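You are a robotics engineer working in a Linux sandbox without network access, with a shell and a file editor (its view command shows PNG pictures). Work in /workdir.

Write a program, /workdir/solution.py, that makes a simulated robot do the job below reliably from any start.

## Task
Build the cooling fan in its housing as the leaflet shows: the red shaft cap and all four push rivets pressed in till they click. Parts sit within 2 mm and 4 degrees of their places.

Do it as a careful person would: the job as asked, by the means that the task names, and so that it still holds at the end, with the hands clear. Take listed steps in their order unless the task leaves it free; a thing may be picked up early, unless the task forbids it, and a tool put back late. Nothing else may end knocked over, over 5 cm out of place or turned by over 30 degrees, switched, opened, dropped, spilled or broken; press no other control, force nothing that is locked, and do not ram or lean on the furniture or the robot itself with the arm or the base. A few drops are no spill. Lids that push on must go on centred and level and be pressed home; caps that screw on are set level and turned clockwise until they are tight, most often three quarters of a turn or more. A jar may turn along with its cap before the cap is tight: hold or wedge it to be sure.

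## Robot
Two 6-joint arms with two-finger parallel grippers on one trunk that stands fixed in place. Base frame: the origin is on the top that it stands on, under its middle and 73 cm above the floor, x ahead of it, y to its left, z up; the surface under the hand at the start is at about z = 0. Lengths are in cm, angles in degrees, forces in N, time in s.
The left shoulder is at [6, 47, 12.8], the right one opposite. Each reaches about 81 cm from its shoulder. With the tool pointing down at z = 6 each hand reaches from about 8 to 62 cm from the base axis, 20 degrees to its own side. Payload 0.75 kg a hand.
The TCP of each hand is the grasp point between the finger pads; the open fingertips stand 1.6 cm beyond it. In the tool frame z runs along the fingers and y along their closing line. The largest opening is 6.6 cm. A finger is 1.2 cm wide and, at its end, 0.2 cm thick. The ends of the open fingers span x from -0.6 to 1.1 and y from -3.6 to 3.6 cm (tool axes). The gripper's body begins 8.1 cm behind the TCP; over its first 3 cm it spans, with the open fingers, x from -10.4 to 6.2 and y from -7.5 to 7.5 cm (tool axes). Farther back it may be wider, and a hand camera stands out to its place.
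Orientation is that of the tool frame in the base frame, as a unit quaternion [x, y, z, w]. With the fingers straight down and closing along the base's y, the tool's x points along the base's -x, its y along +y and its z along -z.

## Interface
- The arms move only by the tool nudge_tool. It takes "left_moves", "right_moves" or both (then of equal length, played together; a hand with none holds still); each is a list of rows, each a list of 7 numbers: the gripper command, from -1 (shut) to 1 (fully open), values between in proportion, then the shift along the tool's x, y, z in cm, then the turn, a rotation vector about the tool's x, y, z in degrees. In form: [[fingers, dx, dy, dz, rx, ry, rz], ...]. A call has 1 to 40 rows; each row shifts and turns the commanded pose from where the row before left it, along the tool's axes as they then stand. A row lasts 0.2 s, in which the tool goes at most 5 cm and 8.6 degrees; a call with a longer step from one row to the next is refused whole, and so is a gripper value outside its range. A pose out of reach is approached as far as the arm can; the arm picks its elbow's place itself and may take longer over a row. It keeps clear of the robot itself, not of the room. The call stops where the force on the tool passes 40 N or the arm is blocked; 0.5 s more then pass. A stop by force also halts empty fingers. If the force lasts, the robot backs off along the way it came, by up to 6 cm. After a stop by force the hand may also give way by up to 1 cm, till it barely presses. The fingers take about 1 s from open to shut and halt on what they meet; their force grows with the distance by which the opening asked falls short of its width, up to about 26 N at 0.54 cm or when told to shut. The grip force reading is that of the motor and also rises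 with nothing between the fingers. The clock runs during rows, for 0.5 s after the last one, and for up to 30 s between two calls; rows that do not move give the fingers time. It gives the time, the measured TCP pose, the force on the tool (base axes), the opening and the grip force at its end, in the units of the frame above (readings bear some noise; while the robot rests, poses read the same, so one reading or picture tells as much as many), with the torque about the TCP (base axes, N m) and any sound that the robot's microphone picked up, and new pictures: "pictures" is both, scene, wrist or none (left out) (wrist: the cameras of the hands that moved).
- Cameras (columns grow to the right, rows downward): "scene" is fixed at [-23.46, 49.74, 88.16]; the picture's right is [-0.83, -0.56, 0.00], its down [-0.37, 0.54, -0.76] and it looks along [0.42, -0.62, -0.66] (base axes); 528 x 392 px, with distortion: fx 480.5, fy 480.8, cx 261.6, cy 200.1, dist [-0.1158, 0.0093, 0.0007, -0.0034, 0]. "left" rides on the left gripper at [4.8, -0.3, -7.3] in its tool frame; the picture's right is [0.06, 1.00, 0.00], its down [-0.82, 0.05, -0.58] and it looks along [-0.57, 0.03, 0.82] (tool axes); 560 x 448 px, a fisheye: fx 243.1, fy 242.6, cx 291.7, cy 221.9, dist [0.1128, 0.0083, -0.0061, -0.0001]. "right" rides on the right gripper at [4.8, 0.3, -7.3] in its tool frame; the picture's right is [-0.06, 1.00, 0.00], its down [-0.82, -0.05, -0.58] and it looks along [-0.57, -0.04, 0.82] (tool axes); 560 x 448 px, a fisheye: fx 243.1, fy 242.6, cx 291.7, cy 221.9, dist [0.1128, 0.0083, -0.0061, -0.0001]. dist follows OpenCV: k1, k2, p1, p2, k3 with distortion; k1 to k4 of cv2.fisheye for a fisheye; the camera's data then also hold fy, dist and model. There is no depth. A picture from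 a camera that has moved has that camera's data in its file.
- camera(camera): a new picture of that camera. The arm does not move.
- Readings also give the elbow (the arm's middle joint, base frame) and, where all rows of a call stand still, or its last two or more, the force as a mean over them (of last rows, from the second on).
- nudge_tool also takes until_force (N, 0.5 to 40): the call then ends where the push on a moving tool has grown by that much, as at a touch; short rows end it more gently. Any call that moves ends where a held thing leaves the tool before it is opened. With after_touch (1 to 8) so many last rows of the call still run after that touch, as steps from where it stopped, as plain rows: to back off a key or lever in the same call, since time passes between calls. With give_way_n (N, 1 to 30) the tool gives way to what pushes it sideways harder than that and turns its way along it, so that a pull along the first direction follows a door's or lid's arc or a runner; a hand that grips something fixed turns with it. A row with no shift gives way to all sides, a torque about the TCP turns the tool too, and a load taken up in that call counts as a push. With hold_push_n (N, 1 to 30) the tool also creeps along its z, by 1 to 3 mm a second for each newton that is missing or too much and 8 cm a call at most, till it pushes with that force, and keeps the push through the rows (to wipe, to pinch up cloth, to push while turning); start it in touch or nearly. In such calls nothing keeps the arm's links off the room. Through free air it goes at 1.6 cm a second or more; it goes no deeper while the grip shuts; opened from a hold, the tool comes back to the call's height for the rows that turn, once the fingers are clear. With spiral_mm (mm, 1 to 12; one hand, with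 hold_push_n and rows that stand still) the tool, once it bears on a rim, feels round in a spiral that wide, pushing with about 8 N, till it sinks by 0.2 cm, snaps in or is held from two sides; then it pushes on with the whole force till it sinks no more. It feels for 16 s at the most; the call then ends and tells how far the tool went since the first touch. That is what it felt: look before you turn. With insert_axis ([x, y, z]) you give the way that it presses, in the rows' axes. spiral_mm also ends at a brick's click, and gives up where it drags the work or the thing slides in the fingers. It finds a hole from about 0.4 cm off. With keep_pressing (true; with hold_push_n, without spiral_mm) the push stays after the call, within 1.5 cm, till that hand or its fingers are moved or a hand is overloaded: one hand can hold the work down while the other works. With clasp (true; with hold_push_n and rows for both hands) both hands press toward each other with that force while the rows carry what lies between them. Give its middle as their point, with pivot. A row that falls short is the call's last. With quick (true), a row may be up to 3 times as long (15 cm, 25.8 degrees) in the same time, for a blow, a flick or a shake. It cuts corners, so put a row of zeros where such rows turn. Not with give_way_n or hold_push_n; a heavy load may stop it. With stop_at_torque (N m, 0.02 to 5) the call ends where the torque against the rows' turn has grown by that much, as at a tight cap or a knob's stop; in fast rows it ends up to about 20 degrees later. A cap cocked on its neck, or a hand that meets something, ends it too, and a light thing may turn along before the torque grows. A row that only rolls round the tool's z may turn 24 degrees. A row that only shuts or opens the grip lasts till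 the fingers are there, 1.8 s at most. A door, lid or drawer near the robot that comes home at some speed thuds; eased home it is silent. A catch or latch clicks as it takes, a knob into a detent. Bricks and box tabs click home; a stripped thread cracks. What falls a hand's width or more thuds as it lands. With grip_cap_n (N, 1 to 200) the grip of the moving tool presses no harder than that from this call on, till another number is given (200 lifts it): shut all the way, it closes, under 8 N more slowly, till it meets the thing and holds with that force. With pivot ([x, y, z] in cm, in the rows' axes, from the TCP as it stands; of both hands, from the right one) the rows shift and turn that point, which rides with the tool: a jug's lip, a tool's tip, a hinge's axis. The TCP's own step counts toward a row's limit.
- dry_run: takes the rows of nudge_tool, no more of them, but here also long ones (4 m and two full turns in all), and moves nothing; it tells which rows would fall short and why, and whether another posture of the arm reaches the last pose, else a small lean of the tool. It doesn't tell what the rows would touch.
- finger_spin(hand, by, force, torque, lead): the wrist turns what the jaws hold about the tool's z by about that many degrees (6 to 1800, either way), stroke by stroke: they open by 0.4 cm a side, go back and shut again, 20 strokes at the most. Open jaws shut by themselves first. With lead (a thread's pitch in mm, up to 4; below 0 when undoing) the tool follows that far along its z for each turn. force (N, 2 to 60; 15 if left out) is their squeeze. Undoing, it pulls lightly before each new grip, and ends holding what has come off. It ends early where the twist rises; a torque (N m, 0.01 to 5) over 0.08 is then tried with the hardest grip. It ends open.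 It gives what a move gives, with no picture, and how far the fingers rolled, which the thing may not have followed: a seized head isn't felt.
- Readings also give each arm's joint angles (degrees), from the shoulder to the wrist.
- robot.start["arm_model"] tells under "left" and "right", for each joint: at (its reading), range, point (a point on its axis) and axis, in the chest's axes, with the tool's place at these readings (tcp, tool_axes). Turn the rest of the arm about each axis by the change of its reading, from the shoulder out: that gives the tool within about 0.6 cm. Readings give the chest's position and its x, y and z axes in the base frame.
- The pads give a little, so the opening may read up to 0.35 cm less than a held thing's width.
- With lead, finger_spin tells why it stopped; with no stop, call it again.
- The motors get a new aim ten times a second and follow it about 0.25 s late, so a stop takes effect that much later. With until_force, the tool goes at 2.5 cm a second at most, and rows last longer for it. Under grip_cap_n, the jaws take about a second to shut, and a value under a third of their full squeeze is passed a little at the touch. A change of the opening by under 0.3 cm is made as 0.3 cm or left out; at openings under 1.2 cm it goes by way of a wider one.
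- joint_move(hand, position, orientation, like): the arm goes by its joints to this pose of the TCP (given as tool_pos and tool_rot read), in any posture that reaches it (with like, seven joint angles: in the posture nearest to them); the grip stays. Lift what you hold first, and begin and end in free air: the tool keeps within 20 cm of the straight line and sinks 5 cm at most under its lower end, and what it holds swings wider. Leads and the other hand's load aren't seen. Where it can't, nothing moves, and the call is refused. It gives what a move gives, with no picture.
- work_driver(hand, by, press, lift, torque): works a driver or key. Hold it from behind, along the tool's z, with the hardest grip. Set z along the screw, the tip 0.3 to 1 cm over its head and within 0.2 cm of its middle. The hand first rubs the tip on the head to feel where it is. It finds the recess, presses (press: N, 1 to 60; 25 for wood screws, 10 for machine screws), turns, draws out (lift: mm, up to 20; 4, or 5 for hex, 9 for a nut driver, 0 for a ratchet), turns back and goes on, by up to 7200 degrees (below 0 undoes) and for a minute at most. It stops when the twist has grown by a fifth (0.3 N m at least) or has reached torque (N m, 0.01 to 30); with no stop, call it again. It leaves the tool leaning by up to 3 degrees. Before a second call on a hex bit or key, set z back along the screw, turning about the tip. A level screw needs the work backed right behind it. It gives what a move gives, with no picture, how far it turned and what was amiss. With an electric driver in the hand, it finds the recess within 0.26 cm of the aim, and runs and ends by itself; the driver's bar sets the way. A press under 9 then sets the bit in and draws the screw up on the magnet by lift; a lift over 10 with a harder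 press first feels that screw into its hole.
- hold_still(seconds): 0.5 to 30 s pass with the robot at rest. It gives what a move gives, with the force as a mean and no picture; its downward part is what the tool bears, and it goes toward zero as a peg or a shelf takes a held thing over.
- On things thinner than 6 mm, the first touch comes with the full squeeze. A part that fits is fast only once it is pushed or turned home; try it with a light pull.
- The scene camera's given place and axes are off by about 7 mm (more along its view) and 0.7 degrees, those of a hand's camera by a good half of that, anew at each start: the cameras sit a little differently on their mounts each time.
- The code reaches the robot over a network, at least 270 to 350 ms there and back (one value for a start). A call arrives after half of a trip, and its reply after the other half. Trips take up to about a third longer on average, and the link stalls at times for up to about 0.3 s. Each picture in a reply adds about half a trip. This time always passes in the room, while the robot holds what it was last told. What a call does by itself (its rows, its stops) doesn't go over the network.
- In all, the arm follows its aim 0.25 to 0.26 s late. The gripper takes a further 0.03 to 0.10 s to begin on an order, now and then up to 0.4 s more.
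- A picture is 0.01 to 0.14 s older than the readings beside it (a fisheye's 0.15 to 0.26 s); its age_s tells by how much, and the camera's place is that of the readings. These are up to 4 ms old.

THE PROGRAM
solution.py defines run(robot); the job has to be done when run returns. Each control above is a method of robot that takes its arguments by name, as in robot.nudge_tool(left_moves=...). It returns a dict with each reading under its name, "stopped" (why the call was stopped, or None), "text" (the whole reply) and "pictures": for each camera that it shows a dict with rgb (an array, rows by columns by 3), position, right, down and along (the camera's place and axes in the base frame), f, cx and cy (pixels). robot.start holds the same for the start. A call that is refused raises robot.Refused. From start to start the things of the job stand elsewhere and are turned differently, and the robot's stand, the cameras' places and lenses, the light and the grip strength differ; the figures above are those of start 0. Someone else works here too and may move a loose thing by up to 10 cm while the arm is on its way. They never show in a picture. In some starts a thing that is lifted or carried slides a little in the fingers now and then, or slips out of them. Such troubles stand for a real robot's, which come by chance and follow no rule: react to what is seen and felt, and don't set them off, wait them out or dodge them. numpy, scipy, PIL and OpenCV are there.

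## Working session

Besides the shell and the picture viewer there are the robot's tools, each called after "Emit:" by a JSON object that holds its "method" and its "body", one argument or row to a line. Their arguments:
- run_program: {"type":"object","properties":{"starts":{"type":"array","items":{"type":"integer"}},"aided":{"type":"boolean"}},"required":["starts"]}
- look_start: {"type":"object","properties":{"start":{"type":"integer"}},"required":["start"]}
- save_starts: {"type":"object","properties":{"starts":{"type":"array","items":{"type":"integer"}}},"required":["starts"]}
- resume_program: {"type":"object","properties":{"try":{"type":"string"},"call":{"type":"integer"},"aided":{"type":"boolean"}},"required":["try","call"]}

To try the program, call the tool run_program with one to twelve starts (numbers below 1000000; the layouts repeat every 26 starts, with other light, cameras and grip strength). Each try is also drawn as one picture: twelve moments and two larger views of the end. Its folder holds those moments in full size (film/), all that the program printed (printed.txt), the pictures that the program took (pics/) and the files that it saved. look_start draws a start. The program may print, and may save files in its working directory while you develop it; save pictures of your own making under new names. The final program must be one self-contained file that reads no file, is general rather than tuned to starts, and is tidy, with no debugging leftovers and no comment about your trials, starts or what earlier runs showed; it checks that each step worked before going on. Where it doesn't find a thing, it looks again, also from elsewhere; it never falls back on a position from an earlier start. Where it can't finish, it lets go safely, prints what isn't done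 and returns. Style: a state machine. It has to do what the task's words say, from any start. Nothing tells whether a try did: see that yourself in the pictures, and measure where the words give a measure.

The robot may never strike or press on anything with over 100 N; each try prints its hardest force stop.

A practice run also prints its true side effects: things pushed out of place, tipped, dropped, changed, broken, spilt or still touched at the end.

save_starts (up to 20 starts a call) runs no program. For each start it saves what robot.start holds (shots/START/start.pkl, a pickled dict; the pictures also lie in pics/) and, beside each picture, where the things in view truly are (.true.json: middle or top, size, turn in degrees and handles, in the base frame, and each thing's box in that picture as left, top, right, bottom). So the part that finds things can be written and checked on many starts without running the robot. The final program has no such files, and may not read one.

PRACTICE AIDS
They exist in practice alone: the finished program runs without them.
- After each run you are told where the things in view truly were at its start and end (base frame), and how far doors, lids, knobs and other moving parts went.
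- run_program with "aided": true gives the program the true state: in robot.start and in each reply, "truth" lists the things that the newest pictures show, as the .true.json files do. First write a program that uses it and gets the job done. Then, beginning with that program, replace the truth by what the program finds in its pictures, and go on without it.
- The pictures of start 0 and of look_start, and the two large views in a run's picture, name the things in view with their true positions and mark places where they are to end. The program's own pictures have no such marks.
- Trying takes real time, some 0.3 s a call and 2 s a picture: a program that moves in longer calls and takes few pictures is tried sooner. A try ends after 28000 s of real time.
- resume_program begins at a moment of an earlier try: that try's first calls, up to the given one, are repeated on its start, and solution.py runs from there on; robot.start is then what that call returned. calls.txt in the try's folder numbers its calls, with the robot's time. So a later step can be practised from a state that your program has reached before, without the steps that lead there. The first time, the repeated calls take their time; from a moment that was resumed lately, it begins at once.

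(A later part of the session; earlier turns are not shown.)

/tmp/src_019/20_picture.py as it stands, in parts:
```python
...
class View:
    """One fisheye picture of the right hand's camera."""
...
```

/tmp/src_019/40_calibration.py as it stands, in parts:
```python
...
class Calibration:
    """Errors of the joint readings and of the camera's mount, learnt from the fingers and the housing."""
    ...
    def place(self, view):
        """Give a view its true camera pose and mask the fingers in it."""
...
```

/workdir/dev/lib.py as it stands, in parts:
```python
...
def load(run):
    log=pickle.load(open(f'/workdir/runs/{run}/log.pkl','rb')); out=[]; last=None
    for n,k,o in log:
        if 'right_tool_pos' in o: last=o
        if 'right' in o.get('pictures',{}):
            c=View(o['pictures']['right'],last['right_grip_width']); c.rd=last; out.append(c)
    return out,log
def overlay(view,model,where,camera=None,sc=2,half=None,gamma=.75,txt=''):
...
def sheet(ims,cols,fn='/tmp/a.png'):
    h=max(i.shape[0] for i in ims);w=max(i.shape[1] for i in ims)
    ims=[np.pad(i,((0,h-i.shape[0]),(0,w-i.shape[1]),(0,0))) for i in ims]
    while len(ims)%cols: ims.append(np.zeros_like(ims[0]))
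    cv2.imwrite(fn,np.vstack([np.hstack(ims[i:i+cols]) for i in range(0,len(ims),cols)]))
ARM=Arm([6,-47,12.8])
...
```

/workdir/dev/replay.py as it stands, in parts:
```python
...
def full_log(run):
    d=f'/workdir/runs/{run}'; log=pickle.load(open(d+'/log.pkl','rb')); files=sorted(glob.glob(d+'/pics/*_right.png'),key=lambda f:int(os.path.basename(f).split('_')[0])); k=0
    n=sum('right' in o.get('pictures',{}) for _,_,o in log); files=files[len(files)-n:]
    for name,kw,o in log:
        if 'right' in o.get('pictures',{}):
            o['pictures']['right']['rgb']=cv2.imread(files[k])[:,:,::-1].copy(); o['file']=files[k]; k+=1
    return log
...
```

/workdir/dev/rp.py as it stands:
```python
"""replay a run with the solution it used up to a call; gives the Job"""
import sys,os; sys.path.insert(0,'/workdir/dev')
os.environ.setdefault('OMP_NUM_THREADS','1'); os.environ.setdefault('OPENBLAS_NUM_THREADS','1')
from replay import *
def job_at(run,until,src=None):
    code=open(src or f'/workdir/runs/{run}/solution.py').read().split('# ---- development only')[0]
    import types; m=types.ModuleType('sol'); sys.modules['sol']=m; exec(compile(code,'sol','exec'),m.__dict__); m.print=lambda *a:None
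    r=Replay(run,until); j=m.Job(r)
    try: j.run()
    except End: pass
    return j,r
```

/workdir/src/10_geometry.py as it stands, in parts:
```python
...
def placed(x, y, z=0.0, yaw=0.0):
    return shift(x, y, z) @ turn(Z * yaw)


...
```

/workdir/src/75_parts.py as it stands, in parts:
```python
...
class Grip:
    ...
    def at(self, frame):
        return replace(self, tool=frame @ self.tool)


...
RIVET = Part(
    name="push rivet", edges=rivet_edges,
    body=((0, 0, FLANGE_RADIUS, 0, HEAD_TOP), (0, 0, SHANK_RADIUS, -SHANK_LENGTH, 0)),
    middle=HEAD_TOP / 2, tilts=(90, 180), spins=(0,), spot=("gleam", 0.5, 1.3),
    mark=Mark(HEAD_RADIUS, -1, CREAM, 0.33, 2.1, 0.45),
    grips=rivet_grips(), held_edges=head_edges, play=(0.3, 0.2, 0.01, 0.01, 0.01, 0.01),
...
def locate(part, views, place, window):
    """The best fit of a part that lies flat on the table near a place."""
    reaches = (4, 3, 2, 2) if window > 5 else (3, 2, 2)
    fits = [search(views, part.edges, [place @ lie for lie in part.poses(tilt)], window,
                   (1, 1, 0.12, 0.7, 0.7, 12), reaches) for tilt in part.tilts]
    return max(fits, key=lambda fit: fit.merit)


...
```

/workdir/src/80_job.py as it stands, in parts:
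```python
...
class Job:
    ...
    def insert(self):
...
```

Emit:
{"method": "run_program", "body": {
  "starts": [33,34,35,36,38,41,43,44,46,47,49,51],
  "aided": true
}}

```text
start 33: the program ran to its end; ended at 687 s after 408 calls; force stops 0; side effects: none; picture: runs/021_start33/film.png
truly, at the start (base frame, cm): fan housing middle [30.0, -7.2, 2.1], turned -99.0 degrees; fan rotor middle [31.1, -23.8, 1.2], turned -90.0 degrees; finger guard middle [30.1, -39.8, 1.4], turned 169.0 degrees; shaft cap middle [9.2, -22.6, 0.6], turned -138.0 degrees; push rivet middle [32.6, 3.7, 0.7], turned 151.0 degrees; push rivet middle [43.1, -29.1, 0.7], turned -109.0 degrees; push rivet middle [10.9, -30.6, 0.7], turned 10.0 degrees; push rivet middle [11.7, -26.3, 0.7], turned 8.0 degrees; pink parts pad middle [30.0, 55.5, 0.6], turned -90.0 degrees; power board leaflet middle [57.4, 35.0, 13.3], turned -90.0 degrees; control card middle [36.5, 17.9, 3.2], turned 180.0 degrees; cartridge fuse middle [28.5, 17.8, 1.7], turned -90.0 degrees; cooling fan leaflet middle [55.9, -18.9, 13.3], turned -89.0 degrees; cartridge fuse middle [22.5, 17.8, 1.7], turned -90.0 degrees; grey parts pad middle [30.0, 14.5, 1.1], turned -90.0 degrees; finned rectifier middle [37.0, 11.3, 3.0], turned 0.0 degrees
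truly, at the end (base frame, cm): fan housing middle [29.9, -7.0, 2.1], turned -100.0 degrees; fan rotor middle [29.8, -7.0, 2.2], turned -94.0 degrees; finger guard middle [29.8, -7.0, 4.9], turned -100.0 degrees; shaft cap middle [29.9, -7.0, 4.0], turned -144.0 degrees; push rivet middle [23.8, -11.3, 4.0], turned -66.0 degrees; push rivet middle [36.0, -2.7, 4.0], turned -36.0 degrees; push rivet middle [34.1, -13.1, 4.0], turned -67.0 degrees; push rivet middle [25.6, -0.9, 4.0], turned -45.0 degrees; pink parts pad middle [30.0, 55.5, 0.6], turned -90.0 degrees; power board leaflet middle [57.4, 35.0, 13.3], turned -90.0 degrees; cooling fan leaflet middle [55.9, -18.9, 13.3], turned -89.0 degrees; control card middle [36.5, 17.9, 3.2], turned 180.0 degrees; cartridge fuse middle [28.5, 17.8, 1.7], turned -90.0 degrees; cartridge fuse middle [22.5, 17.8, 1.7], turned -90.0 degrees; grey parts pad middle [30.0, 14.5, 1.1], turned -90.0 degrees; finned rectifier middle [37.0, 11.3, 3.0], turned 0.0 degrees
The fan is built.

start 34: the program ran to its end; ended at 709 s after 405 calls; force stops 0; side effects: none; picture: runs/021_start34/film.png
truly, at the start (base frame, cm): fan housing middle [37.6, -1.5, 2.1], turned 71.0 degrees; fan rotor middle [36.1, -21.9, 1.2], turned -93.0 degrees; finger guard middle [27.4, -38.0, 1.4], turned -101.0 degrees; shaft cap middle [42.5, -39.7, 0.6], turned 132.0 degrees; push rivet middle [25.8, -23.2, 0.7], turned -33.0 degrees; push rivet middle [23.6, -1.3, 0.7], turned 17.0 degrees; push rivet middle [17.8, -34.5, 0.7], turned 116.0 degrees; push rivet middle [23.6, -6.3, 0.7], turned -34.0 degrees; power board leaflet middle [57.4, 35.0, 13.3], turned -90.0 degrees; pink parts pad middle [30.0, 55.5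, 0.6], turned -90.0 degrees; cooling fan leaflet middle [57.5, -23.4, 13.3], turned -89.0 degrees; control card middle [36.5, 17.9, 3.2], turned 180.0 degrees; cartridge fuse middle [28.5, 17.8, 1.7], turned -90.0 degrees; cartridge fuse middle [22.5, 17.8, 1.7], turned -90.0 degrees; grey parts pad middle [30.0, 14.5, 1.1], turned -90.0 degrees; finned rectifier middle [37.0, 11.3, 3.0], turned 0.0 degrees
truly, at the end (base frame, cm): fan housing middle [37.6, -1.3, 2.1], turned 72.0 degrees; fan rotor middle [37.6, -1.3, 2.2], turned -59.0 degrees; finger guard middle [37.6, -1.2, 4.9], turned 162.0 degrees; shaft cap middle [37.6, -1.3, 4.0], turned 174.0 degrees; push rivet middle [44.2, 2.1, 4.0], turned -168.0 degrees; push rivet middle [30.9, -4.6, 4.0], turned -68.0 degrees; push rivet middle [40.9, -7.9, 4.0], turned -59.0 degrees; push rivet middle [34.2, 5.4, 4.0], turned -51.0 degrees; cooling fan leaflet middle [57.5, -23.4, 13.3], turned -89.0 degrees; power board leaflet middle [57.4, 35.0, 13.3], turned -90.0 degrees; pink parts pad middle [30.0, 55.5, 0.6], turned -90.0 degrees; control card middle [36.5, 17.9, 3.2], turned 180.0 degrees; cartridge fuse middle [28.5, 17.8, 1.7], turned -90.0 degrees; cartridge fuse middle [22.5, 17.8, 1.7], turned -90.0 degrees; grey parts pad middle [30.0, 14.5, 1.1], turned -90.0 degrees; finned rectifier middle [37.0, 11.3, 3.0], turned 0.0 degrees
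The fan is built.

start 35: the program ran to its end; ended at 924 s after 470 calls; force stops 0; side effects: none; picture: runs/021_start35/film.png
truly, at the start (base frame, cm): fan housing middle [39.5, -0.3, 2.1], turned 177.0 degrees; fan rotor middle [41.0, -23.1, 1.2], turned -95.0 degrees; finger guard middle [25.6, -32.4, 1.4], turned -176.0 degrees; shaft cap middle [15.4, -9.4, 0.6], turned 129.0 degrees; push rivet middle [37.4, -14.1, 0.7], turned 125.0 degrees; push rivet middle [17.7, -19.9, 0.7], turned 21.0 degrees; push rivet middle [42.6, -12.0, 0.7], turned -81.0 degrees; push rivet middle [31.9, -21.5, 0.7], turned -123.0 degrees; board transformer middle [34.0, 11.2, 2.9], turned 0.0 degrees; finned rectifier middle [42.0, 11.3, 3.0], turned 0.0 degrees; terminal block middle [27.0, 11.2, 2.0], turned -90.0 degrees; control card middle [41.5, 17.9, 3.2], turned 180.0 degrees; grey parts pad middle [35.0, 14.5, 1.1], turned -90.0 degrees; cartridge fuse middle [33.5, 17.8, 1.7], turned -90.0 degrees; cartridge fuse middle [27.5, 17.8, 1.7], turned -90.0 degrees; rivet rack middle [24.0, -9.0, 0.8], turned -90.0 degrees
truly, at the end (base frame, cm): fan housing middle [39.3, -0.4, 2.1], turned 179.0 degrees; fan rotor middle [39.4, -0.4, 2.2], turned -28.0 degrees; finger guard middle [39.4, -0.4, 4.9], turned 89.0 degrees; shaft cap middle [39.3, -0.4, 4.0], turned 53.0 degrees; push rivet middle [44.7, 4.7, 4.0], turned -143.0 degrees; push rivet middle [44.5, -5.8, 4.0], turned -65.0 degrees; push rivet middle [34.2, 4.9, 4.0], turned -49.0 degrees; push rivet middle [34.0, -5.6, 4.0], turned -59.0 degrees; cooling fan leaflet middle [61.2, -26.8, 13.3], turned -86.0 degrees; pink parts pad middle [35.0, 55.5, 0.6], turned -90.0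 degrees; control card middle [41.5, 17.9, 3.2], turned 180.0 degrees; power board leaflet middle [62.4, 35.0, 13.3], turned -90.0 degrees; cartridge fuse middle [33.5, 17.8, 1.7], turned -90.0 degrees; cartridge fuse middle [27.5, 17.8, 1.7], turned -90.0 degrees; grey parts pad middle [35.0, 14.5, 1.1], turned -90.0 degrees; board transformer middle [34.0, 11.2, 2.9], turned 0.0 degrees
CHECK: the finger guard is not home
CARRY: stopped in row 5 (right hand): the held thing left the tool; the commanded pose is now the measured one
The fan is built.

start 36: the program ran to its end; ended at 748 s after 414 calls; force stops 0; side effects: none; picture: runs/021_start36/film.png
truly, at the start (base frame, cm): fan housing middle [35.6, -5.4, 2.1], turned 89.0 degrees; fan rotor middle [39.2, -23.8, 1.2], turned -92.0 degrees; finger guard middle [32.0, -39.6, 1.4], turned 24.0 degrees; shaft cap middle [43.6, -37.1, 0.6], turned 116.0 degrees; push rivet middle [19.2, -2.2, 0.7], turned 148.0 degrees; push rivet middle [20.6, -27.4, 0.7], turned 137.0 degrees; push rivet middle [11.4, 1.1, 0.7], turned -43.0 degrees; push rivet middle [30.5, -18.0, 0.7], turned -52.0 degrees; board transformer middle [34.0, 11.2, 2.9], turned 0.0 degrees; finned rectifier middle [42.0, 11.3, 3.0], turned 0.0 degrees; terminal block middle [27.0, 11.2, 2.0], turned -90.0 degrees; grey parts pad middle [35.0, 14.5, 1.1], turned -90.0 degrees; control card middle [41.5, 17.9, 3.2], turned 180.0 degrees; cartridge fuse middle [33.5, 17.8, 1.7], turned -90.0 degrees; cartridge fuse middle [27.5, 17.8, 1.7], turned -90.0 degrees; rivet rack middle [24.0, -9.0, 0.8], turned -90.0 degrees
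truly, at the end (base frame, cm): fan housing middle [35.3, -5.5, 2.1], turned 88.0 degrees; fan rotor middle [35.4, -5.5, 2.2], turned -60.0 degrees; finger guard middle [35.3, -5.5, 4.9], turned -2.0 degrees; shaft cap middle [35.3, -5.5, 4.0], turned -156.0 degrees; push rivet middle [40.4, -11.0, 4.0], turned 142.0 degrees; push rivet middle [29.9, -10.5, 4.1], turned 156.0 degrees; push rivet middle [30.3, 0.0, 4.0], turned -56.0 degrees; push rivet middle [40.8, -0.5, 4.0], turned -112.0 degrees; cooling fan leaflet middle [58.0, -27.3, 13.3], turned -89.0 degrees; pink parts pad middle [35.0, 55.5, 0.6], turned -90.0 degrees; control card middle [41.5, 17.9, 3.2], turned 180.0 degrees; power board leaflet middle [62.4, 35.0, 13.3], turned -90.0 degrees; cartridge fuse middle [33.5, 17.8, 1.7], turned -90.0 degrees; cartridge fuse middle [27.5, 17.8, 1.7], turned -90.0 degrees; grey parts pad middle [35.0, 14.5, 1.1], turned -90.0 degrees; board transformer middle [34.0, 11.2, 2.9], turned 0.0 degrees
The fan is built.

start 38: the program did not end by itself; ended at 576 s after 314 calls; force stops 0; side effects: none; picture: runs/021_start38/film.png
truly, at the start (base frame, cm): fan housing middle [36.8, -3.4, 2.1], turned -161.0 degrees; fan rotor middle [31.3, -18.4, 1.2], turned -89.0 degrees; finger guard middle [37.8, -40.6, 1.4], turned -145.0 degrees; shaft cap middle [6.9, -23.5, 0.6], turned 83.0 degrees; push rivet middle [9.8, -11.6, 0.7], turned -39.0 degrees; push rivet middle [35.5, -26.6, 0.7], turned -13.0 degrees; push rivet middle [13.3, -26.3, 0.7], turned 172.0 degrees; push rivet middle [26.3, 1.7, 0.7], turned 104.0 degrees; power board leaflet middle [57.4, 35.0, 13.3], turned -90.0 degrees; pink parts pad middle [30.0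, 55.5, 0.6], turned -90.0 degrees; cooling fan leaflet middle [57.4, -22.0, 13.3], turned -90.0 degrees; control card middle [36.5, 17.9, 3.2], turned 180.0 degrees; cartridge fuse middle [28.5, 17.8, 1.7], turned -90.0 degrees; cartridge fuse middle [22.5, 17.8, 1.7], turned -90.0 degrees; grey parts pad middle [30.0, 14.5, 1.1], turned -90.0 degrees; finned rectifier middle [37.0, 11.3, 3.0], turned 0.0 degrees
truly, at the end (base frame, cm): fan housing middle [36.5, -3.7, 2.1], turned -161.0 degrees; fan rotor middle [36.6, -3.7, 2.2], turned -68.0 degrees; finger guard middle [36.5, -3.7, 4.9], turned -161.0 degrees; push rivet middle [29.9, -0.4, 4.0], turned -38.0 degrees; push rivet middle [39.8, 3.0, 4.0], turned -96.0 degrees; push rivet middle [43.2, -7.0, 4.0], turned 153.0 degrees; push rivet middle [26.3, 1.7, 0.7], turned 104.0 degrees; finned rectifier middle [37.0, 11.2, 3.0], turned 0.0 degrees; control card middle [36.5, 17.9, 3.2], turned 180.0 degrees; board transformer middle [29.0, 11.2, 2.9], turned 0.0 degrees; grey parts pad middle [30.0, 14.5, 1.1], turned -90.0 degrees; cartridge fuse middle [28.5, 17.8, 1.7], turned -90.0 degrees; terminal block middle [22.0, 11.2, 2.0], turned -90.0 degrees; cartridge fuse middle [22.5, 17.8, 1.7], turned -90.0 degrees; power board leaflet middle [57.4, 35.0, 13.3], turned -90.0 degrees; pink parts pad middle [30.0, 55.5, 0.6], turned -90.0 degrees
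APPROACH: there is no room to take the push rivet

start 41: the program ran to its end; ended at 861 s after 493 calls; force stops 0; side effects: none; picture: runs/021_start41/film.png
truly, at the start (base frame, cm): fan housing middle [36.0, -4.4, 2.1], turned -51.0 degrees; fan rotor middle [35.6, -21.6, 1.2], turned -71.0 degrees; finger guard middle [30.0, -36.5, 1.4], turned -90.0 degrees; shaft cap middle [21.4, -45.4, 0.6], turned -65.0 degrees; push rivet middle [6.7, -28.9, 0.7], turned -152.0 degrees; push rivet middle [23.5, -21.5, 0.7], turned -24.0 degrees; push rivet middle [18.2, 5.5, 0.7], turned 136.0 degrees; push rivet middle [24.2, -5.7, 0.7], turned 79.0 degrees; board transformer middle [29.0, 11.2, 2.9], turned 0.0 degrees; finned rectifier middle [37.0, 11.3, 3.0], turned 0.0 degrees; terminal block middle [22.0, 11.2, 2.0], turned -90.0 degrees; rivet rack middle [19.0, -9.0, 0.8], turned -90.0 degrees; grey parts pad middle [30.0, 14.5, 1.1], turned -90.0 degrees; control card middle [36.5, 17.9, 3.2], turned 180.0 degrees; cartridge fuse middle [28.5, 17.8, 1.7], turned -90.0 degrees; cartridge fuse middle [22.5, 17.8, 1.7], turned -90.0 degrees
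truly, at the end (base frame, cm): fan housing middle [38.3, -3.2, 2.1], turned -54.0 degrees; fan rotor middle [38.3, -3.2, 2.2], turned -74.0 degrees; finger guard middle [38.3, -3.1, 4.9], turned -54.0 degrees; shaft cap middle [38.3, -3.2, 4.0], turned -118.0 degrees; push rivet middle [37.2, -10.5, 4.0], turned 175.0 degrees; push rivet middle [39.5, 4.2, 4.0], turned -60.0 degrees; push rivet middle [45.7, -4.3, 4.0], turned 178.0 degrees; push rivet middle [31.0, -2.0, 4.0], turned -177.0 degrees; cooling fan leaflet middle [57.1, -23.5, 13.3], turned -91.0 degrees; power board leaflet middle [57.4, 35.0, 13.3], turned -90.0 degrees; pink parts pad middle [30.0, 55.5, 0.6], turned -90.0 degrees; control card middle [36.5, 17.9, 3.2], turned 180.0 degrees; cartridge fuse middle [28.5, 17.8, 1.7], turned -90.0 degrees; cartridge fuse middle [22.5, 17.8, 1.7], turned -90.0 degrees; grey parts pad middle [30.0, 14.5, 1.1], turned -90.0 degrees; finned rectifier middle [37.0, 11.3, 3.0], turned 0.0 degrees
APPROACH: there is no room to take the push rivet
APPROACH: there is no room to take the push rivet
APPROACH: there is no room to take the push rivet
APPROACH: there is no room to take the push rivet
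The fan is built.

start 43: the program ran to its end; ended at 835 s after 429 calls; force stops 0; side effects: none; picture: runs/021_start43/film.png
truly, at the start (base frame, cm): fan housing middle [41.3, -3.5, 2.1], turned -23.0 degrees; fan rotor middle [41.9, -22.0, 1.2], turned -95.0 degrees; finger guard middle [27.6, -42.7, 1.4], turned -134.0 degrees; shaft cap middle [42.1, -34.2, 0.6], turned -63.0 degrees; push rivet middle [17.5, -2.3, 0.7], turned -126.0 degrees; push rivet middle [31.1, -27.1, 0.7], turned 102.0 degrees; push rivet middle [29.0, 4.6, 0.7], turned 36.0 degrees; push rivet middle [12.3, 1.5, 0.7], turned 4.0 degrees; board transformer middle [34.0, 11.2, 2.9], turned 0.0 degrees; terminal block middle [27.0, 11.2, 2.0], turned -90.0 degrees; rivet rack middle [24.0, -9.0, 0.8], turned -90.0 degrees; finned rectifier middle [42.0, 11.3, 3.0], turned 0.0 degrees; grey parts pad middle [35.0, 14.5, 1.1], turned -90.0 degrees; cartridge fuse middle [27.5, 17.8, 1.7], turned -90.0 degrees; cartridge fuse middle [33.5, 17.8, 1.7], turned -90.0 degrees; control card middle [41.5, 17.9, 3.2], turned 180.0 degrees
truly, at the end (base frame, cm): fan housing middle [40.8, -3.6, 2.1], turned -23.0 degrees; fan rotor middle [40.8, -3.6, 2.2], turned -50.0 degrees; finger guard middle [40.8, -3.6, 4.9], turned 157.0 degrees; shaft cap middle [40.8, -3.6, 4.0], turned -23.0 degrees; push rivet middle [37.9, 3.2, 4.0], turned -124.0 degrees; push rivet middle [47.6, -0.8, 4.0], turned -160.0 degrees; push rivet middle [33.9, -6.4, 4.0], turned -54.0 degrees; push rivet middle [43.6, -10.5, 4.0], turned -64.0 degrees; cooling fan leaflet middle [61.8, -25.0, 13.3], turned -92.0 degrees; pink parts pad middle [35.0, 55.5, 0.6], turned -90.0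 degrees; control card middle [41.5, 17.9, 3.2], turned 180.0 degrees; power board leaflet middle [62.4, 35.0, 13.3], turned -90.0 degrees; cartridge fuse middle [33.5, 17.8, 1.7], turned -90.0 degrees; cartridge fuse middle [27.5, 17.8, 1.7], turned -90.0 degrees; grey parts pad middle [35.0, 14.5, 1.1], turned -90.0 degrees; board transformer middle [34.0, 11.2, 2.9], turned 0.0 degrees
CARRY: stopped in row 12 (right hand): the held thing left the tool; the commanded pose is now the measured one
The fan is built.

start 44: the program ran to its end; ended at 760 s after 433 calls; force stops 0; side effects: none; picture: runs/021_start44/film.png
truly, at the start (base frame, cm): fan housing middle [30.8, -4.7, 2.1], turned -88.0 degrees; fan rotor middle [34.3, -23.9, 1.2], turned -96.0 degrees; finger guard middle [12.2, -28.9, 1.4], turned 2.0 degrees; shaft cap middle [26.2, -14.7, 0.6], turned 11.0 degrees; push rivet middle [13.4, -6.6, 0.7], turned -93.0 degrees; push rivet middle [12.6, 0.2, 0.7], turned 136.0 degrees; push rivet middle [17.6, 4.7, 0.7], turned 119.0 degrees; push rivet middle [31.9, -35.6, 0.7], turned 178.0 degrees; board transformer middle [29.0, 11.2, 2.9], turned 0.0 degrees; cooling fan leaflet middle [53.0, -32.5, 13.3], turned -93.0 degrees; finned rectifier middle [37.0, 11.3, 3.0], turned 0.0 degrees; terminal block middle [22.0, 11.2, 2.0], turned -90.0 degrees; rivet rack middle [19.0, -9.0, 0.8], turned -90.0 degrees; grey parts pad middle [30.0, 14.5, 1.1], turned -90.0 degrees; control card middle [36.5, 17.9, 3.2], turned 180.0 degrees; cartridge fuse middle [28.5, 17.8, 1.7], turned -90.0 degrees
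truly, at the end (base frame, cm): fan housing middle [30.5, -4.8, 2.1], turned -88.0 degrees; fan rotor middle [30.5, -4.9, 2.2], turned -101.0 degrees; finger guard middle [30.5, -4.8, 4.9], turned -88.0 degrees; shaft cap middle [30.5, -4.8, 4.0], turned -6.0 degrees; push rivet middle [25.1, 0.3, 4.0], turned -55.0 degrees; push rivet middle [25.4, -10.2, 4.0], turned -52.0 degrees; push rivet middle [35.9, -9.9, 4.0], turned 126.0 degrees; push rivet middle [35.6, 0.6, 4.0], turned -70.0 degrees; cooling fan leaflet middle [53.0, -32.5, 13.3], turned -93.0 degrees; power board leaflet middle [57.4, 35.0, 13.3], turned -90.0 degrees; pink parts pad middle [30.0, 55.5, 0.6], turned -90.0 degrees; control card middle [36.5, 17.9, 3.2], turned 180.0 degrees; cartridge fuse middle [28.5, 17.8, 1.7], turned -90.0 degrees; cartridge fuse middle [22.5, 17.8, 1.7], turned -90.0 degrees; grey parts pad middle [30.0, 14.5, 1.1], turned -90.0 degrees; finned rectifier middle [37.0, 11.3, 3.0], turned 0.0 degrees
APPROACH: there is no room to take the push rivet
The fan is built.

start 46: the program ran to its end; ended at 677 s after 386 calls; force stops 0; side effects: none; picture: runs/021_start46/film.png
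truly, at the start (base frame, cm): fan housing middle [30.2, -0.8, 2.1], turned -92.0 degrees; fan rotor middle [37.4, -22.4, 1.2], turned -107.0 degrees; finger guard middle [29.7, -43.3, 1.4], turned -113.0 degrees; shaft cap middle [28.0, -17.9, 0.6], turned -150.0 degrees; push rivet middle [25.1, -27.6, 0.7], turned -153.0 degrees; push rivet middle [19.2, -24.0, 0.7], turned 34.0 degrees; push rivet middle [25.0, -31.4, 0.7], turned 4.0 degrees; push rivet middle [12.1, -17.2, 0.7], turned -164.0 degrees; power board leaflet middle [57.4, 35.0, 13.3], turned -90.0 degrees; pink parts pad middle [30.0, 55.5, 0.6], turned -90.0 degrees; control card middle [36.5, 17.9, 3.2], turned 180.0 degrees; cartridge fuse middle [28.5, 17.8, 1.7], turned -90.0 degrees; cooling fan leaflet middle [57.4, -22.0, 13.3], turned -90.0 degrees; cartridge fuse middle [22.5, 17.8, 1.7], turned -90.0 degrees; grey parts pad middle [30.0, 14.5, 1.1], turned -90.0 degrees; finned rectifier middle [37.0, 11.3, 3.0], turned 0.0 degrees
truly, at the end (base frame, cm): fan housing middle [30.5, -0.7, 2.1], turned -92.0 degrees; fan rotor middle [30.6, -0.7, 2.2], turned -71.0 degrees; finger guard middle [30.6, -0.7, 4.9], turned 178.0 degrees; push rivet middle [35.6, -6.1, 4.0], turned 149.0 degrees; push rivet middle [35.9, 4.4, 4.0], turned -125.0 degrees; push rivet middle [25.5, 4.7, 4.0], turned -33.0 degrees; cooling fan leaflet middle [57.4, -22.0, 13.3], turned -90.0 degrees; power board leaflet middle [57.4, 35.0, 13.3], turned -90.0 degrees; pink parts pad middle [30.0, 55.5, 0.6], turned -90.0 degrees; control card middle [36.5, 17.9, 3.2], turned 180.0 degrees; cartridge fuse middle [28.5, 17.8, 1.7], turned -90.0 degrees; cartridge fuse middle [22.5, 17.8, 1.7], turned -90.0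 degrees; grey parts pad middle [30.0, 14.5, 1.1], turned -90.0 degrees; finned rectifier middle [37.0, 11.3, 3.0], turned 0.0 degrees; board transformer middle [29.0, 11.2, 2.9], turned 0.0 degrees
The fan is built.

start 47: the program ran to its end; ended at 953 s after 550 calls; force stops 0; side effects: none; picture: runs/021_start47/film.png
truly, at the start (base frame, cm): fan housing middle [35.2, -2.2, 2.1], turned -107.0 degrees; fan rotor middle [36.4, -20.4, 1.2], turned -84.0 degrees; finger guard middle [36.4, -35.7, 1.4], turned 83.0 degrees; shaft cap middle [24.8, -21.6, 0.6], turned -31.0 degrees; push rivet middle [24.9, 1.8, 0.7], turned 75.0 degrees; push rivet middle [27.0, -15.6, 0.7], turned -14.0 degrees; push rivet middle [14.0, -34.0, 0.7], turned 90.0 degrees; push rivet middle [12.2, 0.3, 0.7], turned 33.0 degrees; pink parts pad middle [30.0, 55.5, 0.6], turned -90.0 degrees; power board leaflet middle [57.4, 35.0, 13.3], turned -90.0 degrees; control card middle [36.5, 17.9, 3.2], turned 180.0 degrees; cooling fan leaflet middle [55.3, -23.7, 13.3], turned -90.0 degrees; cartridge fuse middle [28.5, 17.8, 1.7], turned -90.0 degrees; cartridge fuse middle [22.5, 17.8, 1.7], turned -90.0 degrees; grey parts pad middle [30.0, 14.5, 1.1], turned -90.0 degrees; finned rectifier middle [37.0, 11.3, 3.0], turned 0.0 degrees
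truly, at the end (base frame, cm): fan housing middle [35.3, -1.7, 2.1], turned -106.0 degrees; fan rotor middle [35.3, -1.7, 2.2], turned -58.0 degrees; finger guard middle [35.3, -1.7, 4.9], turned 164.0 degrees; shaft cap middle [35.3, -1.7, 4.0], turned -46.0 degrees; push rivet middle [28.8, -5.3, 4.0], turned -164.0 degrees; push rivet middle [41.7, 2.0, 4.0], turned -145.0 degrees; push rivet middle [31.6, 4.8, 4.0], turned -142.0 degrees; push rivet middle [38.9, -8.2, 4.0], turned -55.0 degrees; pink parts pad middle [30.0, 55.5, 0.6], turned -90.0 degrees; power board leaflet middle [57.4, 35.0, 13.3], turned -90.0 degrees; cooling fan leaflet middle [55.4, -23.7, 13.3], turned -90.0 degrees; control card middle [36.5, 17.9, 3.2], turned 180.0 degrees; cartridge fuse middle [28.5, 17.8, 1.7], turned -90.0 degrees; cartridge fuse middle [22.5, 17.8, 1.7], turned -90.0 degrees; grey parts pad middle [30.0, 14.5, 1.1], turned -90.0 degrees; finned rectifier middle [37.0, 11.3, 3.0], turned 0.0 degrees
CARRY: stopped in row 18 (right hand): the held thing left the tool; the commanded pose is now the measured one
GRASP: stopped in row 4 (right hand): the held thing left the tool; the commanded pose is now the measured one
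The fan is built.

start 49: the program ran to its end; ended at 826 s after 466 calls; force stops 0; side effects: none; picture: runs/021_start49/film.png
truly, at the start (base frame, cm): fan housing middle [31.4, -4.3, 2.1], turned -35.0 degrees; fan rotor middle [34.5, -21.5, 1.2], turned -90.0 degrees; finger guard middle [35.3, -35.0, 1.4], turned 93.0 degrees; shaft cap middle [43.7, -0.3, 0.6], turned 166.0 degrees; push rivet middle [12.6, -9.1, 0.7], turned 27.0 degrees; push rivet middle [42.6, -23.3, 0.7], turned 91.0 degrees; push rivet middle [24.7, -15.6, 0.7], turned 3.0 degrees; push rivet middle [25.9, -20.6, 0.7], turned -26.0 degrees; pink parts pad middle [30.0, 55.5, 0.6], turned -90.0 degrees; power board leaflet middle [57.4, 35.0, 13.3], turned -90.0 degrees; control card middle [36.5, 17.9, 3.2], turned 180.0 degrees; cartridge fuse middle [28.5, 17.8, 1.7], turned -90.0 degrees; cartridge fuse middle [22.5, 17.8, 1.7], turned -90.0 degrees; grey parts pad middle [30.0, 14.5, 1.1], turned -90.0 degrees; finned rectifier middle [37.0, 11.3, 3.0], turned 0.0 degrees; board transformer middle [29.0, 11.2, 2.9], turned 0.0 degrees
truly, at the end (base frame, cm): fan housing middle [31.1, -4.0, 2.1], turned -36.0 degrees; fan rotor middle [31.1, -4.0, 2.2], turned -93.0 degrees; finger guard middle [31.1, -4.0, 4.9], turned 144.0 degrees; shaft cap middle [31.1, -4.0, 4.0], turned 170.0 degrees; push rivet middle [32.3, -11.3, 4.0], turned -36.0 degrees; push rivet middle [23.7, -5.2, 4.0], turned 12.0 degrees; push rivet middle [38.4, -2.8, 4.0], turned -55.0 degrees; push rivet middle [29.9, 3.3, 4.0], turned -90.0 degrees; pink parts pad middle [30.0, 55.5, 0.6], turned -90.0 degrees; power board leaflet middle [57.4, 35.0, 13.3], turned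 -90.0 degrees; cooling fan leaflet middle [57.4, -22.0, 13.3], turned -90.0 degrees; control card middle [36.5, 17.9, 3.2], turned 180.0 degrees; cartridge fuse middle [28.5, 17.8, 1.7], turned -90.0 degrees; cartridge fuse middle [22.5, 17.8, 1.7], turned -90.0 degrees; grey parts pad middle [30.0, 14.5, 1.1], turned -90.0 degrees; finned rectifier middle [37.0, 11.3, 3.0], turned 0.0 degrees
The fan is built.

start 51: the program ran to its end; ended at 743 s after 430 calls; force stops 0; side effects: none; picture: runs/021_start51/film.png
truly, at the start (base frame, cm): fan housing middle [33.0, -1.6, 2.1], turned -62.0 degrees; fan rotor middle [35.2, -20.2, 1.2], turned -84.0 degrees; finger guard middle [20.2, -28.4, 1.4], turned 13.0 degrees; shaft cap middle [9.0, -12.6, 0.6], turned -130.0 degrees; push rivet middle [26.3, -13.8, 0.7], turned -14.0 degrees; push rivet middle [32.6, -29.3, 0.7], turned 143.0 degrees; push rivet middle [13.8, -14.1, 0.7], turned 29.0 degrees; push rivet middle [37.1, -11.9, 0.7], turned -174.0 degrees; power board leaflet middle [57.4, 35.0, 13.3], turned -90.0 degrees; pink parts pad middle [30.0, 55.5, 0.6], turned -90.0 degrees; cooling fan leaflet middle [55.4, -20.1, 13.3], turned -84.0 degrees; control card middle [36.5, 17.9, 3.2], turned 180.0 degrees; cartridge fuse middle [28.5, 17.8, 1.7], turned -90.0 degrees; cartridge fuse middle [22.5, 17.8, 1.7], turned -90.0 degrees; grey parts pad middle [30.0, 14.5, 1.1], turned -90.0 degrees; finned rectifier middle [37.0, 11.3, 3.0], turned 0.0 degrees
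truly, at the end (base frame, cm): fan housing middle [33.2, -1.7, 2.1], turned -61.0 degrees; fan rotor middle [33.2, -1.7, 2.2], turned -88.0 degrees; finger guard middle [33.2, -1.8, 4.9], turned -61.0 degrees; shaft cap middle [33.2, -1.7, 4.0], turned -156.0 degrees; push rivet middle [35.3, 5.4, 4.0], turned -111.0 degrees; push rivet middle [26.1, 0.3, 4.0], turned -26.0 degrees; push rivet middle [31.1, -8.9, 4.0], turned 164.0 degrees; push rivet middle [40.3, -3.8, 4.0], turned 150.0 degrees; power board leaflet middle [57.4, 35.0, 13.3], turned -90.0 degrees; pink parts pad middle [30.0, 55.5, 0.6], turned -90.0 degrees; cooling fan leaflet middle [55.4, -20.1, 13.3], turned -84.0 degrees; control card middle [36.5, 17.9, 3.2], turned 180.0 degrees; cartridge fuse middle [28.5, 17.8, 1.7], turned -90.0 degrees; cartridge fuse middle [22.5, 17.8, 1.7], turned -90.0 degrees; grey parts pad middle [30.0, 14.5, 1.1], turned -90.0 degrees; finned rectifier middle [37.0, 11.3, 3.0], turned 0.0 degrees
The fan is built.
```

```bash
cd /workdir; python dev/summ.py 021 | cut -c1-300; ls runs/021_start38; cat runs/021_start38/printed.txt | tail; tail -12 runs/021_start38/out.txt | cut -c1-200; tail -3 runs/021_start38/calls.txt | cut -c1-200
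```

```text
021_start33 END 408 cpu 19 The fan is built. {} snap 9,6,6,6,6 a_cap 1.00 a_gua 0.90 a_riv 0.78 a_rot 0.86 c_cap 1.00 c_gua 0.91 c_hea 0.71 c_hub 0.90 fan 0.75 fanN 16.00 held 0.67
021_start34 END 405 cpu 24 The fan is built. {'SEEK': 1} snap 6,12,6,6,6 a_cap 0.93 a_gua 0.93 a_riv 0.36 a_rot 0.90 c_cap 0.96 c_gua 0.91 c_hea 0.71 c_hub 0.95 fan 0.77 fanN 7.00 held 0.62
021_start35 END 470 cpu 137 The fan is built. {'SEEK': 2, 'ALIGN': 8, 'RECOVER': 1} snap 6,12,6,6,6 a_cap 0.98 a_gua 0.82 a_riv 0.83 a_rot 0.89 c_cap 0.96 c_gua 0.27 c_hea 0.67 c_hub 0.97 fan 0.73 fanN 19.00 held 0.46
       !! TROUBLE 207 stopped in row 5 (right hand): the held thing left the tool; the comma | width 0.0 | ['stopped in row 5 (right hand): the held ']
021_start36 END 414 cpu 33 The fan is built. {'SEEK': 1} snap 9,12,6,9,9 a_cap 0.93 a_gua 0.90 a_riv 0.52 a_rot 0.88 c_cap 0.98 c_gua 0.80 c_hea 0.67 c_hub 0.88 fan 0.67 fanN 16.00 held 0.58
021_start38 289 SEEK push rivet  APPROACH: there is no room to take the push rivet {'SEEK': 1, 'ALIGN': 6} snap 6,12,9,6 a_cap 0.95 a_gua 0.85 a_riv 0.53 a_rot 0.89 c_cap 1.00 c_gua 0.75 c_hea 0.67 c_hub 0.88 fan 0.71 fanN 15.00 held 0.59
021_start41 END 493 cpu 27 The fan is built. {'SURVEY': 3, 'CALIBRATE': 2} snap 9,9,9,9,6 a_cap 1.00 a_gua 0.87 a_riv 0.62 a_rot 0.92 c_cap 1.00 c_gua 0.84 c_hea 0.71 c_hub 0.97 fan 0.73 fanN 19.00 held 0.54
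021_start43 END 429 cpu 86 The fan is built. {'SEEK': 1, 'RECOVER': 1} snap 9,12,9,6,6 a_cap 0.96 a_gua 0.90 a_riv 0.64 a_rot 0.88 c_cap 0.96 c_gua 0.84 c_hea 0.71 c_hub 0.95 fan 0.67 fanN 17.00 held 0.62
       !! TROUBLE 152 stopped in row 12 (right hand): the held thing left the tool; the comm | width 0.0 | ['stopped in row 12 (right hand): the held']
021_start44 END 433 cpu 19 The fan is built. {} snap 12,9,6,6,9 a_cap 0.95 a_gua 0.98 a_riv 0.65 a_rot 0.86 c_cap 0.98 c_gua 0.93 c_hea 0.67 c_hub 0.90 fan 0.70 fanN 4.00 held 0.62
021_start46 END 386 cpu 18 The fan is built. {'ALIGN': 8} snap 9,9,6,6,6 a_cap 0.98 a_gua 0.85 a_riv 0.60 a_rot 0.87 c_cap 0.98 c_gua 0.81 c_hea 0.67 c_hub 0.93 fan 0.60 fanN 12.00 held 0.48
021_start47 END 550 cpu 149 The fan is built. {'SEEK': 2, 'ALIGN': 10, 'RECOVER': 2} snap 9,12,9,6,9 a_cap 0.91 a_gua 0.89 a_riv 0.69 a_rot 0.83 c_cap 0.98 c_gua 0.86 c_hea 0.79 c_hub 0.90 fan 0.71 fanN 7.00 held 0.46
       !! TROUBLE 148 stopped in row 18 (right hand): the held thing left the tool; the comm | width 0.0 | ['stopped in row 18 (right hand): the held']
       !! TROUBLE 187 stopped in row 4 (right hand): the held thing left the tool; the comma | width 0.0 | ['stopped in row 4 (right hand): the held ']
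021_start49 END 466 cpu 87 The fan is built. {'SEEK': 1, 'ALIGN': 11} snap 9,6,6,3,6 a_cap 1.00 a_gua 0.11 a_riv 0.80 a_rot 0.87 c_cap 1.00 c_gua 0.90 c_hea 0.67 c_hub 0.97 fan 0.73 fanN 21.00 held 0.67
021_start51 END 430 cpu 21 The fan is built. {'ALIGN': 8} snap 9,15,6,6,6 a_cap 0.84 a_gua 0.95 a_riv 0.78 a_rot 0.90 c_cap 1.00 c_gua 0.94 c_hea 0.67 c_hub 0.95 fan 0.69 fanN 12.00 held 0.58
calls.txt
film
film.png
out.txt
pics
printed.txt
solution.py
APPROACH: there is no room to take the push rivet
  search 285 head_edges 17 0.71 at [30.43 -0.84  4.07] d [-0.02  0.04  0.1   0.02 -0.02  0.  ]
285 CHOOSE push rivet t=490
285 APPROACH push rivet t=490
  slide None cost inf
285 CHOOSE push rivet t=490
285 APPROACH push rivet t=490
  slide None cost 7.7
  go 288 [59. 56. 37.  6. 57. -4.] cost 7.67/7.67 miss [-0.34  0.41  0.79]
  search 289 rivet_edges 35 0.53 at [40.34 11.39  0.84] tilt 180 d [ 0.03 -0.89  0.18] flat
   T cartridge fuse 28.5 17.8 1.7 -90.0 4 [1.2, 2.2]
   T cartridge fuse 22.5 17.8 1.7 -90.0 4 [1.2, 2.2]
289 SEEK push rivet t=500
312 572.4 s dry_run
313 574.6 s nudge_tool
314 575.7 s nudge_tool
```

```bash
cd /workdir; free -m; cat /sys/fs/cgroup/memory.max /sys/fs/cgroup/memory.events 2>/dev/null; dmesg 2>/dev/null | tail -5; head -5 runs/021_start38/calls.txt; ls -la --time-style=full-iso runs/021_start38/ runs/021_start36/out.txt | cut -c20-; cat > /tmp/t.py <<'EOF'
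import sys,resource; sys.path.insert(0,'/workdir/dev')
from rp import *
import threading,time
peak=[0]
j,r=job_at('021_start36',10**6)
print(r.n,resource.getrusage(resource.RUSAGE_SELF).ru_maxrss/1024,len(j.views))
EOF
python /tmp/t.py
```

```text
               total        used        free      shared  buff/cache   available
Mem:            3984         353        3586          13         272        3631
Swap:              0           0           0
1 0.9 s joint_move
2 1.2 s dry_run
3 5.1 s nudge_tool
4 6.9 s nudge_tool
5 8.0 s nudge_tool
agent 17849 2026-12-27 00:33:29.545659408 +0000 runs/021_start36/out.txt



 agent    4096 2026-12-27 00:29:56.949207083 +0000 .
 agent    4096 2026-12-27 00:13:41.957165959 +0000 ..
 agent    6915 1970-01-01 00:00:00.000000000 +0000 calls.txt
 agent    4096 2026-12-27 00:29:56.925207082 +0000 film
 agent 1245018 1970-01-01 00:00:00.000000000 +0000 film.png
 agent   14250 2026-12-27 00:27:01.967222420 +0000 out.txt
 agent    4096 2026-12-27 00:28:55.589204495 +0000 pics
 agent      50 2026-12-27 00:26:44.049198947 +0000 printed.txt
 agent  108556 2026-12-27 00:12:44.745593668 +0000 solution.py
414 655.4609375 24
```

```bash
cd /workdir; for s in 34 36 38 41 44; do echo == $s; grep -E "found push|T push.* 90 |boxes|slide|hunt|    fit|search.*rivet_edges [0-9]+ 0\.[0-6]|solve|search.*housing_edges" runs/021_start$s/out.txt | awk '!/T push/ || c++<4' | sed 's/  */ /g' | cut -c1-260; done
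```

```text
== 34
 T push rivet 25.8 -23.2 0.7 -33.0 90 [0.0, 1.3]
 T push rivet 23.6 -1.3 0.7 17.0 90 [0.0, 1.3]
 T push rivet 17.8 -34.5 0.7 116.0 90 [0.0, 1.3]
 T push rivet 23.6 -6.3 0.7 -34.0 90 [0.0, 1.3]
 solve 9 2.2 [0. 0.04 0.09 0.45 0.35 2.14] [37.3 -1.34]
 found push rivet ['25.0 -22.8 -31/90 0.95', '22.9 -5.8 -33/90 0.93', '17.9 -34.9 117/90 0.86', '22.8 -1.3 19/90 0.82', '-2.9 5.0 -82/90 0.67', '-6.5 -0.0 133/90 0.67', '20.3 5.4 -179/90 0.58', '-5.6 5.6 -76/90 0.57']
 boards ['53.9 -23.2', '53.3 34.9'] boxes ['30.1 37.6 11.1 7.8', '30.1 37.6 10.1 6.8', '29.5 14.8 10.2 6.3', '29.5 14.8 9.2 5.3', '18.8 -8.9 9.1 1.8']
 search 284 rivet_edges 21 0.36 at [ 17.7 -34.75 0.89] tilt 180 d [ 0.05 -0.24 0.25] flat
 hunt 306 lead [-19.43 -33.78] cpu 5
 fit 314 0.83 [-15.66 -25.9 0.63] tilt 90 
== 36
 T push rivet 19.2 -2.2 0.7 148.0 90 [0.0, 1.3]
 T push rivet 20.6 -27.4 0.7 137.0 90 [0.0, 1.3]
 T push rivet 11.4 1.1 0.7 -43.0 90 [0.0, 1.3]
 T push rivet 30.5 -18.0 0.7 -52.0 90 [0.0, 1.3]
 solve 9 2.6 [-0. 0.39 -0.37 -0.91 -1.01 2.83] [36.21 -5.58]
 found push rivet ['30.7 -17.7 -52/90 0.95', '20.3 -2.5 148/90 0.92', '11.6 1.5 -43/90 0.90', '21.5 -27.9 137/90 0.83', '-4.0 5.5 70/90 0.64', '-5.4 -39.3 -31/90 0.59']
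 boards ['55.1 -27.5', '59.4 34.2'] boxes ['40.7 53.8 1.0 5.1', '34.9 27.8 10.4 20.3', '34.9 27.8 9.4 19.3', '24.6 -9.2 9.1 1.9', '-5.3 6.6 3.3 0.6']
 search 232 rivet_edges 29 0.52 at [19.65 -2.19 0.62] tilt 90 d [-0.24 0.09 -0.01] flat
 hunt 254 lead [-15.79 3.22] cpu 14
 fit 350 0.87 [-24.45 7.18 0.7 ] tilt 90 
 fit 320 0.85 [-15.75 3.14 0.72] tilt 90 
== 38
 T push rivet 9.8 -11.6 0.7 -39.0 90 [0.0, 1.3]
 T push rivet 35.5 -26.6 0.7 -13.0 90 [0.0, 1.3]
 T push rivet 13.3 -26.3 0.7 172.0 90 [0.0, 1.3]
 T push rivet 26.3 1.7 0.7 104.0 90 [0.0, 1.3]
 solve 9 2.1 [ 0. 0.35 -0.27 -1.97 -0.2 -3.8 ] [37.27 -3.87]
 found push rivet ['35.3 -26.8 -13/90 0.83', '14.1 -26.6 168/90 0.83', '9.8 -11.3 -39/90 0.79', '62.4 -49.7 150/90 0.78', '40.1 11.9 65/90 0.75', '-8.7 0.5 21/90 0.73', '35.4 14.7 70/90 0.72', '-6.3 5.7 -57/90 0.65', '26.9 0.8 103/90 0.63', '40.9 15.8 -159/90 
 boards ['54.8 34.0', '54.3 -22.6'] boxes ['59.0 10.6 1.4 2.9', '32.6 9.5 2.0 8.5', '31.4 37.0 11.1 7.8', '31.4 37.0 10.1 6.8', '27.2 17.8 3.0 6.7', '27.2 17.8 2.0 5.7', '19.5 -9.5 9.0 1.7']
 slide None cost inf
 slide None cost 7.7
 search 289 rivet_edges 35 0.53 at [40.34 11.39 0.84] tilt 180 d [ 0.03 -0.89 0.18] flat
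== 41
 T push rivet 6.7 -28.9 0.7 -152.0 90 [0.0, 1.3]
 T push rivet 23.5 -21.5 0.7 -24.0 90 [0.0, 1.3]
 T push rivet 18.2 5.5 0.7 136.0 90 [0.0, 1.3]
 T push rivet 24.2 -5.7 0.7 79.0 90 [0.0, 1.3]
 search 42 housing_edges 124 0.48 at [38.11 -1.75 -0.55] d [ 2.41 2.07 0.95 3.05 2.39 -0.46]
 solve 2 40.5 [-0. -6.18 10.4 0.3 -6.77 4.68] [35.76 -5.44]
 solve 9 1.7 [-0. -0.1 0.02 2.35 -0.62 -0.41] [38.11 -2.2 ]
 found push rivet ['22.7 -21.0 -23/90 0.93', '18.1 5.4 133/90 0.82', '-1.4 4.9 81/90 0.76', '23.7 -6.0 79/90 0.75', '-5.4 2.9 -132/90 0.61']
 boards ['53.1 35.2', '53.7 -22.8'] boxes ['35.2 10.8 2.1 4.7', '29.8 40.9 13.9 7.8', '29.8 40.9 12.9 6.8', '25.8 15.1 6.3 6.8', '25.8 15.1 5.3 5.8', '18.7 -8.8 1.9 9.0', '-4.6 5.9 2.7 1.3']
 slide None cost inf
 slide None cost inf
 found push rivet ['13.9 -55.0 33/90 0.72', '-0.7 5.9 98/90 0.62', '7.1 -28.5 -154/90 0.60']
 boards ['53.1 35.2', '53.7 -22.8'] boxes ['29.9 37.2 7.9 11.6', '29.9 37.2 6.9 10.6', '29.6 14.9 6.4 10.5', '29.6 14.9 5.4 9.5', '18.8 -8.7 1.9 9.1']
 slide None cost inf
 slide None cost inf
 search 434 rivet_edges 34 0.62 at [ 6.83 -28.64 0.63] tilt 90 d [ 0.13 0.09 -0.02] flat
== 44
 T push rivet 13.4 -6.6 0.7 -93.0 90 [0.0, 1.3]
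 T push rivet 12.6 0.2 0.7 136.0 90 [0.0, 1.3]
 T push rivet 17.6 4.7 0.7 119.0 90 [0.0, 1.3]
 T push rivet 31.9 -35.6 0.7 178.0 90 [0.0, 1.3]
 solve 9 3.2 [ 0. 0.31 -0.09 1.51 -0.56 3.23] [30.48 -4.29]
 found push rivet ['32.7 -35.2 179/90 0.92', '13.0 -5.7 -94/90 0.78', '-3.1 4.9 -81/90 0.74', '17.4 4.8 127/90 0.74', '12.6 0.1 137/90 0.72', '-5.9 -0.2 176/90 0.67', '-5.8 5.4 99/90 0.59', '9.8 -34.8 -100/90 0.58']
 boards ['49.5 -31.6', '52.7 35.2'] boxes ['29.5 38.0 7.9 11.2', '29.5 38.0 6.9 10.2', '29.5 15.1 6.6 10.5', '29.5 15.1 5.6 9.5', '18.8 -8.8 9.1 1.9']
 search 261 rivet_edges 44 0.66 at [12.98 -5.98 0.63] tilt 90 d [-0.01 0.21 -0.02] flat
 slide None cost inf
 search 323 rivet_edges 45 0.65 at [17.24 4.89 0.76] tilt 90 d [ 0.11 -0.29 0.11] flat
```

```bash
cd /workdir; cat > dev/at.py <<'EOF'
"""pictures of a run with the calibration of that run"""
exec(open('/workdir/dev/lib.py').read())
import rp
def cal_of(run):
    fn=f'/workdir/runs/{run}/cal2.pkl'
    if not os.path.exists(fn):
        n=max(int(l.split()[0]) for l in open(f'/workdir/runs/{run}/out.txt') if ' CHOOSE rotor' in l)
        j,r=rp.job_at(run,n); c=j.calibration; pickle.dump((c.given_mount,c.mount,c.offsets,j.fan),open(fn,'wb'))
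    g,m,o,fan=pickle.load(open(fn,'rb')); c=Calibration(ARM,g); c.mount=m; c.offsets=o; return c,fan
_L={}
def view_at(run,call):
    if run not in _L: _L.clear(); _L[run]=full_log(run)
    o=_L[run][call][2]; return cal_of(run)[0].place(View(o['pictures']['right'],o['right_grip_width']))
def sights(run):
    import re
    for l in open(f'/workdir/runs/{run}/out.txt'):
        m=re.match(r'  search (\d+) rivet_edges (\d+) ([\d.]+) at \[(.*?)\] tilt (\d+)',l)
        if m: yield int(m[1]),float(m[3]),np.array(m[4].split(),float),int(m[5])
EOF
cat > /tmp/t.py <<'EOF'
exec(open('/workdir/dev/at.py').read())
ims=[]
for run in sys.argv[1:]:
    run='021_start'+run
    for call,share,p,tilt in sights(run):
        if .45<share<.72:
            v=view_at(run,call); f=locate(RIVET,[v],placed(*p[:2]),16)
            ims.append(overlay(v,rivet_edges,f.pose,sc=4,half=28,gamma=1,txt='%s %d %.2f'%(run[-2:],call,f.share)))
sheet(ims,5)
EOF
python /tmp/t.py 36 41 43 44 46 47
```

```text
(no output)
```

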